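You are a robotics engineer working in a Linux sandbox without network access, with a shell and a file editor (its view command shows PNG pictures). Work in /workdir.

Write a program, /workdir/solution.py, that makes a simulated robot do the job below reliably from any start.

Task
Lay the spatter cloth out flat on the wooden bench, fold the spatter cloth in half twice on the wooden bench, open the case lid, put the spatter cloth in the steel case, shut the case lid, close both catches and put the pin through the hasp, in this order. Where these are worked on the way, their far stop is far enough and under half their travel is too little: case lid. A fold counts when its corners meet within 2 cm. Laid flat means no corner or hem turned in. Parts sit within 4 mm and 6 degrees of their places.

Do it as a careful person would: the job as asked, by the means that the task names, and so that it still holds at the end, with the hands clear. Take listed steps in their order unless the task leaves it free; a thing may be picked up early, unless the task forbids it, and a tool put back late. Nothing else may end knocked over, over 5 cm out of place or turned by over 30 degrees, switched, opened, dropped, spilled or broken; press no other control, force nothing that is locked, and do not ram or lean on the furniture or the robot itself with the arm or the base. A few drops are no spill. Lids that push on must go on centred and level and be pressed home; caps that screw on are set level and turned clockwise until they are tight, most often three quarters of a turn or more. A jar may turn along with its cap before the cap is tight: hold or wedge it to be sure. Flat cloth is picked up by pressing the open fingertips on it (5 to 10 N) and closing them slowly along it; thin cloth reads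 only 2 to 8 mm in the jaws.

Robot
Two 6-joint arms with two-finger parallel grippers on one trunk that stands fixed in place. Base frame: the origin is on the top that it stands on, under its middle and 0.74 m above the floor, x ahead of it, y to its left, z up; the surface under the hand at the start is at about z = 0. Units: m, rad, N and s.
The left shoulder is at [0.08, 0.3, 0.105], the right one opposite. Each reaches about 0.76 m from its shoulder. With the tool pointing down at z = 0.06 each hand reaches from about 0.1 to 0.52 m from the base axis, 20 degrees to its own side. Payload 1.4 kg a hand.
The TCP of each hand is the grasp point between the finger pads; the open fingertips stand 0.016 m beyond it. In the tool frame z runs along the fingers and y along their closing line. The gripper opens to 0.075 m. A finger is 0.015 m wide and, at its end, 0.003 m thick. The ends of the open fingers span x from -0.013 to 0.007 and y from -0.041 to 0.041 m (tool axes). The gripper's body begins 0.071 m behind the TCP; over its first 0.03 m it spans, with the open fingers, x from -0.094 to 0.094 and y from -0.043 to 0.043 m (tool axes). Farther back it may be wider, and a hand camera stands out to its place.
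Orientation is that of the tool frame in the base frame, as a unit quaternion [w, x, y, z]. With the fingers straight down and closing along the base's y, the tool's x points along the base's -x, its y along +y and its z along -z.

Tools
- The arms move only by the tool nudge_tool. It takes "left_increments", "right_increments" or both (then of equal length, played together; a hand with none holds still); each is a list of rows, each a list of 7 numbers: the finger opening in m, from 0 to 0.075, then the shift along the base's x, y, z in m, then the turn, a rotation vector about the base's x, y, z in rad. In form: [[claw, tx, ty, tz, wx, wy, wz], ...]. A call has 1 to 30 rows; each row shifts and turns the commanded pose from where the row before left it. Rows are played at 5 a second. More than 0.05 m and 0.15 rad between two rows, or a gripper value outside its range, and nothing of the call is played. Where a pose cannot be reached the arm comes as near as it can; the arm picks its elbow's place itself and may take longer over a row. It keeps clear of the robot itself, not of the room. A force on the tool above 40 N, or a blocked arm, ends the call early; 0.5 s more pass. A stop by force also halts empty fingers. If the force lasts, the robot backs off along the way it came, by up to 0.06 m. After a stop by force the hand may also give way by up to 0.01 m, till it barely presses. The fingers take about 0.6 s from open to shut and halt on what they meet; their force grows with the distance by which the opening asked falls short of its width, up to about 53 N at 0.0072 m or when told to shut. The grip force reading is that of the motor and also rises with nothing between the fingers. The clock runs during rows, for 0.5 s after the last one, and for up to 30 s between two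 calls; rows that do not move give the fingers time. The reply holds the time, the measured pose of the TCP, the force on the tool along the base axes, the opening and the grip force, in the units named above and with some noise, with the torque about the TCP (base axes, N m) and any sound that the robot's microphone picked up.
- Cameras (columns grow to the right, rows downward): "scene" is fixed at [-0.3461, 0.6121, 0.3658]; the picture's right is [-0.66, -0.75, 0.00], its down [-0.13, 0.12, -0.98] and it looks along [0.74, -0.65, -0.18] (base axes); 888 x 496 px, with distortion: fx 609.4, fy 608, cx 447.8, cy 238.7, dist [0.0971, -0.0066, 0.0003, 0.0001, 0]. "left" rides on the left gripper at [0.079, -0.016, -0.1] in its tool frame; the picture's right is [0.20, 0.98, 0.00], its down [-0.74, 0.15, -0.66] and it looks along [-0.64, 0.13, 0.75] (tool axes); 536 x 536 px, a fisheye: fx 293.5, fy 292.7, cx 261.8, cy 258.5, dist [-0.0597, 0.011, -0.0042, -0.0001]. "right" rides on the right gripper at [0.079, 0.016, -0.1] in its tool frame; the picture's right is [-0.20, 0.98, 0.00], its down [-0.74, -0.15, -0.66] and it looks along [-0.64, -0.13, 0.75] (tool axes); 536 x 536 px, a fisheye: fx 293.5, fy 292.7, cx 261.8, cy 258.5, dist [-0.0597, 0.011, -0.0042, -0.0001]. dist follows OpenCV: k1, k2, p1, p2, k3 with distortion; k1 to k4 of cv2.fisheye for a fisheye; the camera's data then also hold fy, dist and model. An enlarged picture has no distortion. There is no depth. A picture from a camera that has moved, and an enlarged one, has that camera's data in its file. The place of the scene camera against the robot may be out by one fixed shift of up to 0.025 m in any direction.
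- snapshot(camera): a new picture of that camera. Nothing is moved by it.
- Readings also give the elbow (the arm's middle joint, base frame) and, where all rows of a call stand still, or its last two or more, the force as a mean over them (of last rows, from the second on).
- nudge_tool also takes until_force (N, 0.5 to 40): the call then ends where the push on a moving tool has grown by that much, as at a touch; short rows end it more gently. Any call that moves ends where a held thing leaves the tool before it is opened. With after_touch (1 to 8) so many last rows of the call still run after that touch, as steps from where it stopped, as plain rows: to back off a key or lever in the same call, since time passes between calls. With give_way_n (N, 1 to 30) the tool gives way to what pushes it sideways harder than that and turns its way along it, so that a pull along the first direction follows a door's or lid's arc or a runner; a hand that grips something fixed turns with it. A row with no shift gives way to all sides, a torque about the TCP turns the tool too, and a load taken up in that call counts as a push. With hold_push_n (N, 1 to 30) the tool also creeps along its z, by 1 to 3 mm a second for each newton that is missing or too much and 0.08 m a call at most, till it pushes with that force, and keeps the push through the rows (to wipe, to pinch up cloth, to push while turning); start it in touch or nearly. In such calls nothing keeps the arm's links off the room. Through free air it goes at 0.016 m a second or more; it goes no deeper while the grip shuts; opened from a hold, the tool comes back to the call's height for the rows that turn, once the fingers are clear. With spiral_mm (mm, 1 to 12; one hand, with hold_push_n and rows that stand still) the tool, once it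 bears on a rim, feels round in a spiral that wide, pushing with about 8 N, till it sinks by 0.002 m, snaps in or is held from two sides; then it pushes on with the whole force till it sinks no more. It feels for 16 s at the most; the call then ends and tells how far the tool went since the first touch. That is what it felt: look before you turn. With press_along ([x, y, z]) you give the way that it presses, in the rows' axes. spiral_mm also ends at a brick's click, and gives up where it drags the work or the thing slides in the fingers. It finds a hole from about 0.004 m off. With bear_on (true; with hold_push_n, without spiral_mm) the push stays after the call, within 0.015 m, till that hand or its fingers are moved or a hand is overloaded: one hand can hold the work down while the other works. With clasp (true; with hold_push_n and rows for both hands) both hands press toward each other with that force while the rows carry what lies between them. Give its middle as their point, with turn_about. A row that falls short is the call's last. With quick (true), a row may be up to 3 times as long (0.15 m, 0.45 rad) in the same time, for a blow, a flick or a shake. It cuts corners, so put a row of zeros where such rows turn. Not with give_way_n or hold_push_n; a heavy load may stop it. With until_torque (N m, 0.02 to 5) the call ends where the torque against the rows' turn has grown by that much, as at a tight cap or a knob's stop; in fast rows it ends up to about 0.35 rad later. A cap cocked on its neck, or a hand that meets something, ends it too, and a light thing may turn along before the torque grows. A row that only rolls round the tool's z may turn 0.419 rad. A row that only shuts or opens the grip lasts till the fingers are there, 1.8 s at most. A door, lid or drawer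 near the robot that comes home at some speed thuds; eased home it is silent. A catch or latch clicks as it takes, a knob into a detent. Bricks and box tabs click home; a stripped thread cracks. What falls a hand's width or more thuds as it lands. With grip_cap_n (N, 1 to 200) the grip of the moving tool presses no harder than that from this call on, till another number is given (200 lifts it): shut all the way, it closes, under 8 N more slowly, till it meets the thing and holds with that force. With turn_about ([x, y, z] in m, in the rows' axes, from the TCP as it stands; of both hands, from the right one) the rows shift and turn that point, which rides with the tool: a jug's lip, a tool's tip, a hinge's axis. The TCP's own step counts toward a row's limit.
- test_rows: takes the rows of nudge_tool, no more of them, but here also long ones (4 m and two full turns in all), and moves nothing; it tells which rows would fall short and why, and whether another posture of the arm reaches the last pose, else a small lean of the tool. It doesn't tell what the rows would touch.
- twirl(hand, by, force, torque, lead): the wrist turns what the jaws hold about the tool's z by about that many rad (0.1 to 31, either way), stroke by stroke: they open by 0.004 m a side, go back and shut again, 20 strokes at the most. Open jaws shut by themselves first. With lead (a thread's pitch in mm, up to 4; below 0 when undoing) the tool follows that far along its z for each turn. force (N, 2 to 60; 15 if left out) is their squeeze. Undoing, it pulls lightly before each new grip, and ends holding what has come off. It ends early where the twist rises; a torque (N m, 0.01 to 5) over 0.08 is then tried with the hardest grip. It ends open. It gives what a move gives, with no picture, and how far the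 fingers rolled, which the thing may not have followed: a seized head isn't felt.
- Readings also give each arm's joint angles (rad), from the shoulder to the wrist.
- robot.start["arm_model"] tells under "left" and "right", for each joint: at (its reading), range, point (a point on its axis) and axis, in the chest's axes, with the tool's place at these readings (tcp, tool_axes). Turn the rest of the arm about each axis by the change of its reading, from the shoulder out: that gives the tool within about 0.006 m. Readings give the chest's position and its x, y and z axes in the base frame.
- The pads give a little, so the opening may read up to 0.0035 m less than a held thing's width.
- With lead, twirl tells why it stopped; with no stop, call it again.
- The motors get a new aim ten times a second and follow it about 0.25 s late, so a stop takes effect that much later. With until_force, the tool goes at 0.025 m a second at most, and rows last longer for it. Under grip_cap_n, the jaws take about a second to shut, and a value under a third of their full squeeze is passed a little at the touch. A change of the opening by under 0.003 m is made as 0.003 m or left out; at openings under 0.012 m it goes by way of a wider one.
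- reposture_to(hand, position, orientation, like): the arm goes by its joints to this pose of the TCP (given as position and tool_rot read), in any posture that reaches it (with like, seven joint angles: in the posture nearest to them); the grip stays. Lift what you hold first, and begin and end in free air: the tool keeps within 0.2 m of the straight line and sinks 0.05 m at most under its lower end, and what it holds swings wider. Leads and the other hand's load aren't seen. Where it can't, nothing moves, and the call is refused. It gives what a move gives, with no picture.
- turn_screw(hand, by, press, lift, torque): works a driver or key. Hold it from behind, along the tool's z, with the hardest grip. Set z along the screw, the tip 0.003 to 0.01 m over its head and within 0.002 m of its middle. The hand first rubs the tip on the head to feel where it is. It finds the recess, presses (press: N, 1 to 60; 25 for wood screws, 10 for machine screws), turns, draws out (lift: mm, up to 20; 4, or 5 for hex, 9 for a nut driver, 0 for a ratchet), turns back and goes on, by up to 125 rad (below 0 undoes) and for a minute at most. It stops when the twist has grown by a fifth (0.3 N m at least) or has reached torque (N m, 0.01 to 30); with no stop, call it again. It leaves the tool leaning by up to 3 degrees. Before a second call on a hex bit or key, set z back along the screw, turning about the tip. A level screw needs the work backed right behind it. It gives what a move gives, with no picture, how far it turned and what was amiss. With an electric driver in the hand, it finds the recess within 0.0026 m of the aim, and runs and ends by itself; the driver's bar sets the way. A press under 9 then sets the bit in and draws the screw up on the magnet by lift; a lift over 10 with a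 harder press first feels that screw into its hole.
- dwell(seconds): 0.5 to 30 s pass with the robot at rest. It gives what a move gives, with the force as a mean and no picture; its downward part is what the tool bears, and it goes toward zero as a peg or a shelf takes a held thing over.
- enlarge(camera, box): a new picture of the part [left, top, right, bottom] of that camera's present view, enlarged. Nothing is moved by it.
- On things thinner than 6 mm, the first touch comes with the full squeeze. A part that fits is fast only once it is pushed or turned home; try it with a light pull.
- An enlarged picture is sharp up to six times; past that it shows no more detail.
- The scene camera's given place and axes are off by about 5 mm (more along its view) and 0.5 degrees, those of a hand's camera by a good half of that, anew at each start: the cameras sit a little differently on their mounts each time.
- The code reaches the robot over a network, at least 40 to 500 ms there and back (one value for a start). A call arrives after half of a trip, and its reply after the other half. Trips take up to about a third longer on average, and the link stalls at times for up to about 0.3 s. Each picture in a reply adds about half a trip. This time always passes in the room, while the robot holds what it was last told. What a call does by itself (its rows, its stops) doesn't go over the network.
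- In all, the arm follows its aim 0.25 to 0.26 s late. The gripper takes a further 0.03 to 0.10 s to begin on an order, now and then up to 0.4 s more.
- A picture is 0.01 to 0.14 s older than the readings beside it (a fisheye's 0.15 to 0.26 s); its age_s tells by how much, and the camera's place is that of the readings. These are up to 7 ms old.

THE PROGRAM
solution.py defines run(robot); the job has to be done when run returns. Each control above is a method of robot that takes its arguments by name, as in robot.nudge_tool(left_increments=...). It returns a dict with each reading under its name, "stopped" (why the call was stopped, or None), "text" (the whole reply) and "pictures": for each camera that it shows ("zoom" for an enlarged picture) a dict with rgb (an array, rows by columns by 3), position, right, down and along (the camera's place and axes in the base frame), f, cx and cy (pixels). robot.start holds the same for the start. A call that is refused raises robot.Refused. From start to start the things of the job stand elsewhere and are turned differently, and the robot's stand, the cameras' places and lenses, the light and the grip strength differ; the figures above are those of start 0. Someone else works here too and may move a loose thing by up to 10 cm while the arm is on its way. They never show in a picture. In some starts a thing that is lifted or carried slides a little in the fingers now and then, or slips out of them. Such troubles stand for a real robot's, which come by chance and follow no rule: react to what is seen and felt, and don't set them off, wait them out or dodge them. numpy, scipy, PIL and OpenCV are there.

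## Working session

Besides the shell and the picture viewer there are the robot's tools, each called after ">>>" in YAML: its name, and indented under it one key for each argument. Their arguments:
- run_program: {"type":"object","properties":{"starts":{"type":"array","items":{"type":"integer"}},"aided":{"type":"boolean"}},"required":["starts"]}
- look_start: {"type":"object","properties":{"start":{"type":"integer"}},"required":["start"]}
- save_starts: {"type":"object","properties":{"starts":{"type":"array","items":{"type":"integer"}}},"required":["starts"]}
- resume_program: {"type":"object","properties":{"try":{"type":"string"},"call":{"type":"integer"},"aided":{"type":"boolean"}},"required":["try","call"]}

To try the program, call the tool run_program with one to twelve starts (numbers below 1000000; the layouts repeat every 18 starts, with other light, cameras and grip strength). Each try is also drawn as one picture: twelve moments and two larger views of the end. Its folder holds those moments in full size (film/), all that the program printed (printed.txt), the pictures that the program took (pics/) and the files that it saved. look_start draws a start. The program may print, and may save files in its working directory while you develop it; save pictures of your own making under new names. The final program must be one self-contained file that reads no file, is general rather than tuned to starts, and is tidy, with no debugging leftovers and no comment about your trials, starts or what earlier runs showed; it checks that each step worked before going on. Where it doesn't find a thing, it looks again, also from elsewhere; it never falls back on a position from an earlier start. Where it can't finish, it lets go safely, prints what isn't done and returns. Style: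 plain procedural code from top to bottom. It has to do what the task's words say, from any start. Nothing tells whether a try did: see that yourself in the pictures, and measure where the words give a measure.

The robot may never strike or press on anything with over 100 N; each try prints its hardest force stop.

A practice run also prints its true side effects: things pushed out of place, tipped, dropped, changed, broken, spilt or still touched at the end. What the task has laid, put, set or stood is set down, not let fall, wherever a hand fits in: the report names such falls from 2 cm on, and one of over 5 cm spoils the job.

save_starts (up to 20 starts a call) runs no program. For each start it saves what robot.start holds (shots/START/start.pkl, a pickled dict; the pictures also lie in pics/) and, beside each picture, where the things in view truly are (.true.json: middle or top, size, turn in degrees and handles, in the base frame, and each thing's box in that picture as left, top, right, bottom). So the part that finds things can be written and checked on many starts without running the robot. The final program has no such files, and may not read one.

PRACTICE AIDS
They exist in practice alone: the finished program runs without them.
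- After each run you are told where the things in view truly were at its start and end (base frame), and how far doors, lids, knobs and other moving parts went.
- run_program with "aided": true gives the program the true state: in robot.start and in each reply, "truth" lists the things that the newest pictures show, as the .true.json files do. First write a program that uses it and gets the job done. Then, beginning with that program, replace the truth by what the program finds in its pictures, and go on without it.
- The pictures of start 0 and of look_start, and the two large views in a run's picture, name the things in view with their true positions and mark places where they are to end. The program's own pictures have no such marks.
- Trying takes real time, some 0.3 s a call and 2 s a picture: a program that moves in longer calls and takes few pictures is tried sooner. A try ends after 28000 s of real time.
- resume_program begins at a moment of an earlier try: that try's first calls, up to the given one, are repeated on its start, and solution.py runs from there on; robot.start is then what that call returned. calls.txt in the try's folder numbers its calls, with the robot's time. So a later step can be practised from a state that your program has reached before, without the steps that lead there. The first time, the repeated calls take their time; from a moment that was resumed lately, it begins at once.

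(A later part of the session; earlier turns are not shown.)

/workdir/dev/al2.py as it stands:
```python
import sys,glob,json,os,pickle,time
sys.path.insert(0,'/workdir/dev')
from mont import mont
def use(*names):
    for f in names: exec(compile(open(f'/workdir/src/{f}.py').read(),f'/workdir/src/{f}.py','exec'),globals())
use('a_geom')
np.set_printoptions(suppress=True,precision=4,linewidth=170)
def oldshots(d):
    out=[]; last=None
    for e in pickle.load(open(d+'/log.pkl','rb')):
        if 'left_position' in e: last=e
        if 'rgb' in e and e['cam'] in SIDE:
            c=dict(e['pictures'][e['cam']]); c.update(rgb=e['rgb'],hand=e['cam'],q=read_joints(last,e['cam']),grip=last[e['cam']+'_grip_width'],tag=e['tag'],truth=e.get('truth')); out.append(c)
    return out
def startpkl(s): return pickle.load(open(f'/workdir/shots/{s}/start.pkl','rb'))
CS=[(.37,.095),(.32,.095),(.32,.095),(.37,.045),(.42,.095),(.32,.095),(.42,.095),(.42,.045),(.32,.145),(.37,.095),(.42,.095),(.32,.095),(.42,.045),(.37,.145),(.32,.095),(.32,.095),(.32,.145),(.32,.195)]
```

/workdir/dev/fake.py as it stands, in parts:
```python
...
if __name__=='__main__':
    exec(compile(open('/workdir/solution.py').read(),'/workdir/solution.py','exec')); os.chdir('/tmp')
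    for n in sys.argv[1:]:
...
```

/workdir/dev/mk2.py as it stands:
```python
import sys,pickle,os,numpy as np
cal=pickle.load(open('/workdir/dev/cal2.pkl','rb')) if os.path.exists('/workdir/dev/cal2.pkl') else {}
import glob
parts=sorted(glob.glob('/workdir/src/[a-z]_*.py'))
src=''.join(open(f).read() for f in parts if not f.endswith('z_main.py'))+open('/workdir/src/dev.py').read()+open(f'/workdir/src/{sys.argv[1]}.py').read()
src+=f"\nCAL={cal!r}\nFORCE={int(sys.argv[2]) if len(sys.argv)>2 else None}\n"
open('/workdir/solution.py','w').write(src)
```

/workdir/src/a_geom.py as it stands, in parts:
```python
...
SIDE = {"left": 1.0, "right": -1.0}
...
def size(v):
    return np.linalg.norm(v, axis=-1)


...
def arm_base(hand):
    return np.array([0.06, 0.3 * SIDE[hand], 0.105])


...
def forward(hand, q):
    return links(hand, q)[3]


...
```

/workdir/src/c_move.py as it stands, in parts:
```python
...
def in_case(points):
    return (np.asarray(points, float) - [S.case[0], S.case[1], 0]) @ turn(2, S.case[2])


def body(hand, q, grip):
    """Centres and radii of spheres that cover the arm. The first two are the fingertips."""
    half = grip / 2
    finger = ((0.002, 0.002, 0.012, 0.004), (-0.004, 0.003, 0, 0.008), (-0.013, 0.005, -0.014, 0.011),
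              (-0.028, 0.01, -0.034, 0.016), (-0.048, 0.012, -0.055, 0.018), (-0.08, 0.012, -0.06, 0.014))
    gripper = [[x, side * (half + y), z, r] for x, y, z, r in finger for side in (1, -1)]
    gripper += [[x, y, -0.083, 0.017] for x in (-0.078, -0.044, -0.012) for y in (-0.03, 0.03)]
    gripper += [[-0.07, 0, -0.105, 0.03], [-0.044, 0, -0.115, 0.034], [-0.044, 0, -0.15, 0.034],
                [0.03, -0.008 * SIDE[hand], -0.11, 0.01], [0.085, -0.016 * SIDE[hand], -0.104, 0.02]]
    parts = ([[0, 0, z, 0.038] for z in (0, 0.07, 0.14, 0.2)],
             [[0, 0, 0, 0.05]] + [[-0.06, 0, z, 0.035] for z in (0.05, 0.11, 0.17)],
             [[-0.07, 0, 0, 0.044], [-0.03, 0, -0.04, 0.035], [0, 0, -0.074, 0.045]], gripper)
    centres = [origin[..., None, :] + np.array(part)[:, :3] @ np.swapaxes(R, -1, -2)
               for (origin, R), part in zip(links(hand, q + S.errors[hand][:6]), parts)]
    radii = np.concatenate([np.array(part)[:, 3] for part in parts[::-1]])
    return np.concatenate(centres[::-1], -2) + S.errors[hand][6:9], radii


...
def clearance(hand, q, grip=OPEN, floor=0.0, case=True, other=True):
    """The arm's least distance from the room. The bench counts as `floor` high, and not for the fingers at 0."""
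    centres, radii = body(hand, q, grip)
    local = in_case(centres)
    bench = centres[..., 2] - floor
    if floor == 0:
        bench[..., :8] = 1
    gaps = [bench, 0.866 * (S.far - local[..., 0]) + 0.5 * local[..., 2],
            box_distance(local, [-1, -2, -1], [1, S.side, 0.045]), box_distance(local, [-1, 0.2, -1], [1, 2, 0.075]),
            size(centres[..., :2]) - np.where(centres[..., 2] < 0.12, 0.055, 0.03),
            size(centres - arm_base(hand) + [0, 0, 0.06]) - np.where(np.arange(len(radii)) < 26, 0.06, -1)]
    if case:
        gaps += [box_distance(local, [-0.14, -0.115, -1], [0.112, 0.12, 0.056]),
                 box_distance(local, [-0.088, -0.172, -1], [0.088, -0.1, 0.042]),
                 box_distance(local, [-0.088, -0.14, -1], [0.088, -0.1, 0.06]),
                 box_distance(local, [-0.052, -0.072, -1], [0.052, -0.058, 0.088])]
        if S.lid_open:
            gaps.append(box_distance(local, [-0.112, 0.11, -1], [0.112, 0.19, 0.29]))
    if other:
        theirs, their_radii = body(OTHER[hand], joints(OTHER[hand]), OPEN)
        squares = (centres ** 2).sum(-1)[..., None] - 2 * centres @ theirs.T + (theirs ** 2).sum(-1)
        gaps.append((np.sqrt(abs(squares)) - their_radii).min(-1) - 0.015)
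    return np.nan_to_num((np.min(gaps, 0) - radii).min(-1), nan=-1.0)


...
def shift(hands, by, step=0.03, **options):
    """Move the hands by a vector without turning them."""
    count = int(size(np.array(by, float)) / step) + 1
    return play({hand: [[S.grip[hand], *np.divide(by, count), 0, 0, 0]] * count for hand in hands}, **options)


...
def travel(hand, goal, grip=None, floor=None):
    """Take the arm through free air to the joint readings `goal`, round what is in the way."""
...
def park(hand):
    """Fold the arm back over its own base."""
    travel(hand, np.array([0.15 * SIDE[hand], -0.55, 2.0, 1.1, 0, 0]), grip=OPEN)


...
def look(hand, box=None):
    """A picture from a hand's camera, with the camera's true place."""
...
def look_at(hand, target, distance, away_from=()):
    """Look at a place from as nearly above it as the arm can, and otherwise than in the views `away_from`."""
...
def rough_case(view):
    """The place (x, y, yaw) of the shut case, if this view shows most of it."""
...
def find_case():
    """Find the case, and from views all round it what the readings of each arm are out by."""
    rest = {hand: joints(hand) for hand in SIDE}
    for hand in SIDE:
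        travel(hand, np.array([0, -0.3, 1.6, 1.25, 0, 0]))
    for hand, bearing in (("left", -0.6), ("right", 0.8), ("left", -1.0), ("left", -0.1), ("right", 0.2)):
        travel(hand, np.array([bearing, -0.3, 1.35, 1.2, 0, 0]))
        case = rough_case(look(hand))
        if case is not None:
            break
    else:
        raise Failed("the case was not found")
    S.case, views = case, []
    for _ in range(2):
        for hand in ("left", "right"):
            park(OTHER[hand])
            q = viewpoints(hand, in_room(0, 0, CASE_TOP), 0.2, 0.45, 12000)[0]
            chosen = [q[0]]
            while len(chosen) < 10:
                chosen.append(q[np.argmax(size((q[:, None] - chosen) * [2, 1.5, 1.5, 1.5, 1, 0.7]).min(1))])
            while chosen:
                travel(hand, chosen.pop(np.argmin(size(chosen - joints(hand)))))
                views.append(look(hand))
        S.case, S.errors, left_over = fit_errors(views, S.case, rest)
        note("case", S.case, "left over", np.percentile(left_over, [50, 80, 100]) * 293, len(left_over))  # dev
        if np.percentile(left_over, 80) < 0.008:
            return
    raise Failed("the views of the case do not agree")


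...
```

```bash
cd /workdir/src; python - <<'EOF'
s=open('c_move.py').read()
s=s.replace('''    centres, radii = body(hand, q, grip)
    local = in_case(centres)''','''    centres, radii = body(hand, q, grip)
    centres, radii = centres[..., :-4, :], radii[:-4]
    local = in_case(centres)''')
s=s.replace('''size(centres - arm_base(hand) + [0, 0, 0.06]) - np.where(np.arange(len(radii)) < 26, 0.06, -1)]''','''size(centres - arm_base(hand) + [0, 0, 0.05]) - 0.06]''')
s=s.replace("The first two are the fingertips.","The fingers come first and the upper arm last.")
open('c_move.py','w').write(s)
EOF
cd ../dev; python mk2.py x1; python fake.py 0 7 17 | cut -c1-600; head -c 1800 /tmp/log.txt; python - <<'EOF'
exec(open('/workdir/dev/al2.py').read())
L=pickle.load(open('/tmp/log.pkl','rb'))
for v in L['views']: print(v['hand'],v['eye'].round(2),v['q'].round(2))
EOF
```

```text
0 sim 97 cpu 27 ['[48 t=71 w=21] case [0.3677,0.095,-0.0041] left over [1.2654,2.0663,3.5912] 20']
7 sim 150 cpu 48 ['[110 t=66 w=48] case [0.4045,0.0358,0.0413] left over [1.9949,3.6121,19.558] 20', '[152 t=129 w=69] case [0.4238,0.0443,0.0176] left over [0.391,1.3065,2.9887] 40']
main(robot)
         ~~~~^^^^^^^
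  File "/workdir/solution.py", line 607, in main
    look_at('left',in_room(-0.2,0),0.33)
    ~~~~~~~^^^^^^^^^^^^^^^^^^^^^^^^^^^^^
  File "/workdir/solution.py", line 486, in look_at
    raise Failed("there is no view of a place")
Failed: there is no view of a place

17 sim 81 cpu 24 ['[215 t=61 w=95] case [0.3129,0.1978,0.0202] left over [0.3615,0.8915,4.7754] 20']
[171 t=5 w=76]   view 77 left run/main/find_case
[173 t=8 w=76]   view 78 right run/main/find_case
[176 t=12 w=77]   view 79 left run/main/find_case
[178 t=16 w=78]   view 80 left run/main/find_case
[180 t=18 w=79]   view 81 left run/main/find_case
[182 t=20 w=80]   view 82 left run/main/find_case
[184 t=22 w=80]   view 83 left run/main/find_case
[186 t=26 w=81]   view 84 left run/main/find_case
[188 t=29 w=82]   view 85 left run/main/find_case
[190 t=31 w=83]   view 86 left run/main/find_case
[192 t=33 w=84]   view 87 left run/main/find_case
[194 t=35 w=84]   view 88 left run/main/find_case
[197 t=41 w=85]   view 89 right run/main/find_case
[199 t=43 w=86]   view 90 right run/main/find_case
[201 t=44 w=87]   view 91 right run/main/find_case
[203 t=47 w=88]   view 92 right run/main/find_case
[205 t=49 w=88]   view 93 right run/main/find_case
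[207 t=52 w=89]   view 94 right run/main/find_case
[209 t=55 w=90]   view 95 right run/main/find_case
[211 t=57 w=91]   view 96 right run/main/find_case
[213 t=59 w=92]   view 97 right run/main/find_case
[215 t=61 w=92]   view 98 right run/main/find_case
[215 t=61 w=95] case [0.3129,0.1978,0.0202] left over [0.3615,0.8915,4.7754] 20
[217 t=63 w=96]   view 99 right run/main/look_at
[220 t=71 w=97]   view 100 right run/main/look_at
[222 t=74 w=97]   view 101 right run/main/look_at
[224 t=77 w=98]   view 102 right run/main/look_at
[226 t=78 w=99]   view 103 right run/main/look_at
Traceback (most recent call last):
  File "/workdir/solution.py", line 596, in run
    try: main(robot)
         ~~~~^^^^^^^
  File "/workdir/solution.py", line 607, in main
    look_at('left',in_room(-0.2,0),0.33)
    ~~~~~~~^^^^^^^^^^^^^^^^^^^^^^^^^^^^^
  File "/workdir/solution.py", line 486, in look_at
    raise Failed("there is no view of a place")
Failedleft [0.18 0.2  0.35] [-0.6  -0.3   1.35  1.2  -0.    0.  ]
right [ 0.16 -0.18  0.35] [ 0.8  -0.3   1.35  1.2   0.    0.  ]
left [0.15 0.16 0.25] [-1.44 -0.07  1.9   1.18 -0.82  0.36]
left [0.32 0.1  0.26] [-1.    0.47  1.26  1.43 -0.33  1.  ]
left [0.36 0.33 0.23] [-0.09 -0.04  1.61  1.42  0.66  1.77]
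left [0.29 0.22 0.27] [-0.88 -0.63  2.32  0.8  -0.14  1.9 ]
left [0.15 0.2  0.32] [-1.91 -0.76  2.42  1.42 -0.98  1.51]
left [0.16 0.16 0.23] [-0.25 -0.63  2.26  0.77  0.31 -0.8 ]
left [0.24 0.29 0.31] [ 0.69 -0.43  2.38  1.4   1.02 -1.25]
left [0.36 0.09 0.28] [-0.23  0.31  1.41  1.42  0.3  -1.35]
left [ 0.21 -0.01  0.19] [-0.94  0.28  1.41  1.37 -0.64 -1.25]
left [0.08 0.06 0.28] [-1.27 -0.61  1.97  1.3  -0.63 -1.91]
right [ 0.12 -0.14  0.31] [ 0.54 -0.44  1.82  1.05 -0.38  0.63]
right [0.3  0.03 0.37] [ 0.6   0.29  1.1   1.43 -0.29  1.69]
right [0.14 0.11 0.22] [1.25 0.01 1.8  0.84 0.66 1.85]
right [ 0.16 -0.08  0.27] [ 0.57 -0.72  2.58  0.3  -0.34  1.83]
right [ 0.34 -0.26  0.33] [-0.25 -0.2   2.16  1.23 -1.14  1.77]
right [ 0.4  -0.09  0.18] [ 0.63  0.77  0.73  1.43 -0.68 -0.98]
right [ 0.37 -0.22  0.26] [ 0.45 -0.3   1.89  0.96 -0.58 -1.91]
right [ 0.23 -0.11  0.24] [ 1.32 -0.13  1.98  0.62  0.49 -1.01]
right [ 0.15 -0.18  0.31] [ 1.87 -0.91  2.58  0.8   0.99 -1.89]
right [0.24 0.11 0.3 ] [ 1.47  0.57  1.19  1.43  0.74 -1.83]
right [ 0.22 -0.25  0.31] [ 1.02 -0.48  2.07  1.43  0.44 -1.45]
right [ 0.32 -0.21  0.3 ] [-0.12 -0.25  1.87  1.43 -0.15  1.68]
right [ 0.09 -0.22  0.28] [ 0.01 -0.76  2.03  1.37 -0.12  0.4 ]
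right [ 0.17 -0.06  0.31] [ 0.64 -0.38  1.98  1.41 -0.27  1.73]
right [ 0.28 -0.06  0.24] [0.69 0.57 1.   1.43 0.04 0.15]
left [0.17 0.1  0.27] [-0.49 -0.32  2.04  1.4   0.25 -1.37]
left [ 0.33 -0.11  0.33] [-0.74  0.56  0.98  1.31  0.47 -1.77]
left [0.18 0.2  0.35] [-0.6  -0.3   1.35  1.2  -0.   -0.  ]
left [0.32 0.02 0.23] [-0.59  0.58  0.95  1.4  -0.18 -0.86]
left [0.21 0.01 0.24] [-0.83 -0.17  1.84  0.91 -0.42 -1.32]
left [0.11 0.08 0.26] [-1.08 -1.02  2.49  0.76 -0.54 -1.95]
left [0.17 0.13 0.23] [-0.22 -0.85  2.61  0.42  0.36 -1.38]
left [0.18 0.24 0.33] [ 0.6  -0.91  2.47  1.21  1.06 -1.55]
left [0.45 0.21 0.32] [ 0.11  0.21  1.62  1.33  0.8  -1.87]
left [0.43 0.27 0.2 ] [-0.22  0.33  1.29  1.36  0.7   1.52]
left [0.32 0.01 0.27] [-1.19  0.54  1.36  1.34 -0.73  1.38]
left [0.15 0.18 0.35] [-1.82 -0.63  2.28  1.38 -1.03  1.55]
left [0.32 0.25 0.27] [-0.65 -0.65  2.32  0.67  0.05  1.95]
right [ 0.25 -0.04  0.23] [ 0.57  0.04  1.77  0.66 -0.18  0.85]
right [ 0.36 -0.22  0.3 ] [-0.11  0.16  1.93  0.96 -1.11  1.33]
right [0.42 0.02 0.27] [ 0.43  0.67  0.98  1.39 -0.4   1.63]
right [0.17 0.12 0.22] [1.22 0.22 1.44 1.16 0.75 1.8 ]
right [0.17 0.01 0.23] [ 0.96 -0.48  2.42  0.29  0.38  1.79]
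right [ 0.11 -0.14  0.3 ] [ 0.34 -1.24  2.62  0.68 -0.43  1.85]
right [ 0.32 -0.17  0.21] [ 0.85 -0.28  2.17  0.4  -0.01 -1.3 ]
right [ 0.41 -0.21  0.25] [ 0.42  0.32  1.11  1.37 -0.56 -1.34]
right [0.25 0.05 0.35] [ 1.41  0.31  1.42  1.3   0.79 -1.88]
right [ 0.14 -0.19  0.3 ] [ 1.88 -0.75  2.59  0.82  1.15 -1.65]
left [0.31 0.21 0.29] [ 0.11 -0.02  2.04  0.83  0.88 -1.24]
left [0.12 0.21 0.33] [ 0.67 -1.15  2.48  1.38  1.06 -1.47]
left [0.12 0.1  0.25] [-0.67 -1.    2.54  0.59 -0.12 -1.62]
left [0.1  0.01 0.29] [-1.15 -0.35  1.79  1.19 -0.6  -1.7 ]
left [0.32 0.04 0.29] [-0.45  0.39  1.14  1.36  0.1  -1.06]
left [0.22 0.01 0.3 ] [-1.36  0.41  1.44  1.43 -0.86  1.06]
left [0.22 0.24 0.35] [-1.09 -0.6   1.94  1.15 -0.42  1.3 ]
left [0.15 0.21 0.31] [-1.66 -1.05  2.63  0.95 -1.    1.94]
left [0.39 0.22 0.23] [-0.44 -0.25  2.08  0.73  0.41  1.91]
left [0.45 0.18 0.2 ] [-0.45  0.5   1.12  1.41  0.54  1.51]
right [ 0.19 -0.11  0.23] [ 0.92 -0.1   1.8   0.74  0.23  0.06]
right [0.24 0.11 0.19] [0.98 0.68 0.89 1.41 0.66 1.28]
right [ 0.31 -0.07  0.41] [ 0.37 -0.15  1.69  1.09 -0.4   1.93]
right [ 0.32 -0.27  0.3 ] [-0.24 -0.28  2.46  0.63 -1.19  1.96]
right [ 0.09 -0.11  0.29] [ 0.81 -1.16  2.64  0.55  0.09  1.88]
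right [ 0.36 -0.24  0.25] [ 0.02  0.62  1.27  1.41 -1.06  0.1 ]
right [ 0.4  -0.31  0.29] [ 0.16 -0.19  1.69  1.2  -0.69 -1.93]
right [ 0.32 -0.18  0.25] [ 0.92 -0.44  2.44  0.23  0.09 -1.78]
right [ 0.18 -0.26  0.3 ] [ 1.58 -1.    2.56  0.73  0.83 -1.54]
right [0.28 0.09 0.32] [ 1.33  0.57  1.24  1.41  0.77 -1.7 ]
right [ 0.32 -0.28  0.32] [ 0.57 -0.19  1.84  1.37  0.37 -1.77]
right [ 0.17 -0.31  0.3 ] [ 0.32 -0.36  1.75  1.39  0.18 -0.55]
right [ 0.22 -0.17  0.31] [ 0.21 -0.35  1.7   1.42  0.18  1.04]
right [ 0.22 -0.11  0.3 ] [ 0.37 -0.36  1.98  1.42 -0.22  1.6 ]
right [ 0.43 -0.09  0.26] [ 0.23  0.44  1.31  1.34 -0.24  1.47]
left [0.21 0.06 0.33] [-0.52 -0.26  1.81  1.44  0.29 -1.75]
left [ 0.3  -0.09  0.32] [-0.73  0.33  1.42  0.81  0.45 -1.71]
left [0.18 0.2  0.35] [-0.6  -0.3   1.35  1.2  -0.   -0.  ]
right [ 0.16 -0.18  0.35] [ 0.8  -0.3   1.35  1.2   0.    0.  ]
left [0.19 0.15 0.25] [-0.76  0.12  1.53  1.41 -0.37 -0.26]
left [0.25 0.21 0.26] [-1.12 -0.3   2.12  1.16 -0.45  1.32]
left [0.18 0.27 0.28] [-1.77 -0.86  2.49  1.42 -0.82  1.17]
left [0.25 0.33 0.25] [-0.45 -0.84  2.28  1.12  0.17  1.86]
left [0.32 0.32 0.19] [-0.14  0.09  1.66  1.4   0.58  1.35]
left [0.11 0.25 0.23] [ 0.43 -0.69  2.23  1.2   0.69 -0.14]
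left [0.14 0.19 0.31] [ 0.25 -1.27  2.37  1.35  0.42 -1.87]
left [0.29 0.14 0.28] [-0.19 -0.36  1.97  1.31  0.07 -1.87]
left [0.13 0.07 0.2 ] [-1.15 -0.46  2.1   1.36 -0.77 -1.94]
left [0.09 0.16 0.21] [-0.65 -1.28  2.49  1.08 -0.31 -1.48]
right [ 0.14 -0.14  0.31] [ 0.28 -0.68  2.44  0.58 -0.89  1.41]
right [ 0.33 -0.04  0.3 ] [ 0.41  0.28  1.7   0.83 -0.94  1.48]
right [0.26 0.12 0.37] [ 0.88  0.4   0.95  1.4  -0.2   1.95]
right [0.11 0.08 0.22] [ 1.18 -0.03  1.9   0.5   0.3   1.3 ]
right [ 0.06 -0.05  0.3 ] [1.41 0.   1.29 1.27 0.37 0.5 ]
right [ 0.32 -0.05  0.23] [ 0.66  0.75  0.72  1.36 -0.73 -0.13]
right [ 0.37 -0.16  0.3 ] [ 0.65  0.03  1.35  1.27 -0.53 -1.55]
right [0.31 0.04 0.27] [ 1.26  0.14  1.74  0.67  0.15 -1.96]
right [ 0.23 -0.09  0.24] [ 1.44 -0.4   2.49  0.08  0.43 -1.81]
right [0.24 0.13 0.3 ] [ 1.47  0.62  1.    1.31  0.53 -1.76]
right [ 0.27 -0.17  0.31] [ 1.14 -0.39  1.95  1.43  0.24 -1.89]
right [ 0.12 -0.12  0.32] [ 0.52 -0.74  2.01  1.42 -0.02  1.7 ]
right [ 0.11 -0.24  0.28] [ 0.28 -0.44  1.84  1.43 -0.25  0.13]
right [0.11 0.02 0.33] [ 1.04 -0.17  1.73  1.36 -0.24  1.95]
right [0.31 0.07 0.25] [ 0.68  0.45  1.3   1.29 -0.21  1.69]
```

```bash
cd /workdir/src; python - <<'EOF'
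s=open('c_move.py').read()
s=s.replace('''    for hand in SIDE:
        travel(hand, np.array([0, -0.3, 1.6, 1.25, 0, 0]))
    for hand, bearing in (("left", -0.6), ("right", 0.8), ("left", -1.0), ("left", -0.1), ("right", 0.2)):
        travel(hand, np.array([bearing, -0.3, 1.35, 1.2, 0, 0]))
        case = rough_case(look(hand))
        if case is not None:
            break
''','''    for hand in SIDE:
        shift([hand], [-0.08, 0, 0.02])
        park(hand)
    for hand, y in (("left", 0.1), ("right", -0.1), ("left", 0.3), ("right", -0.3)):
        case = rough_case(look_at(hand, np.array([0.35, y, 0]), 0.38))
        if case is not None:
            break
        park(hand)
''')
s=s.replace("np.array([0.15 * SIDE[hand], -0.55, 2.0, 1.1, 0, 0])","np.array([0.1 * SIDE[hand], -0.5, 1.95, 1.2, 0, 0])")
s=s.replace("if np.percentile(left_over, 80) < 0.008:","if np.percentile(left_over, 80) < 0.008:")
open('c_move.py','w').write(s)
s=open('../dev/fake.py').read()
s=s.replace("os.chdir('/tmp')","os.chdir('/tmp'); fingertip_pixels=lambda v:[]")
open('../dev/fake.py','w').write(s)
EOF
cd ../dev; python mk2.py x1; python fake.py 0 7 17 | cut -c1-300; python - <<'EOF'
exec(open('/workdir/dev/al2.py').read()); use('b_calib','c_move')
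print(forward('left',np.array([0.1,-0.5,1.95,1.2,0,0])))
EOF
grep -c . /tmp/log.txt; grep -E "park|look_at" /tmp/log.txt | cut -c1-150 | head -20
```

```text
0 sim 92 cpu 24 ['[48 t=71 w=18] case [0.37,0.095,0.0] left over [0.1249,0.1484,0.1732] 20']
7 sim 91 cpu 24 ['[111 t=66 w=43] case [0.42,0.045,0.0001] left over [0.1128,0.1554,0.1985] 20']
17 sim 95 cpu 25 ['[174 t=69 w=67] case [0.32,0.195,0.0] left over [0.1251,0.1635,0.1888] 20']
(array([0.263 , 0.3204, 0.1932]), array([[-0.8772, -0.0998,  0.4697],
       [-0.088 ,  0.995 ,  0.0471],
       [-0.472 ,  0.    , -0.8816]]))
29
[132 t=9 w=50]   view 56 left main/find_case/look_at
[176 t=71 w=68]   view 77 right run/main/look_at
[178 t=73 w=69]   view 78 right run/main/look_at
[180 t=78 w=70]   view 79 right run/main/look_at
[182 t=83 w=71]   view 80 right run/main/look_at
[184 t=85 w=71]   view 81 right run/main/look_at
[187 t=91 w=72]   view 82 left run/main/look_at
[189 t=95 w=73]   view 83 left run/main/look_at
```

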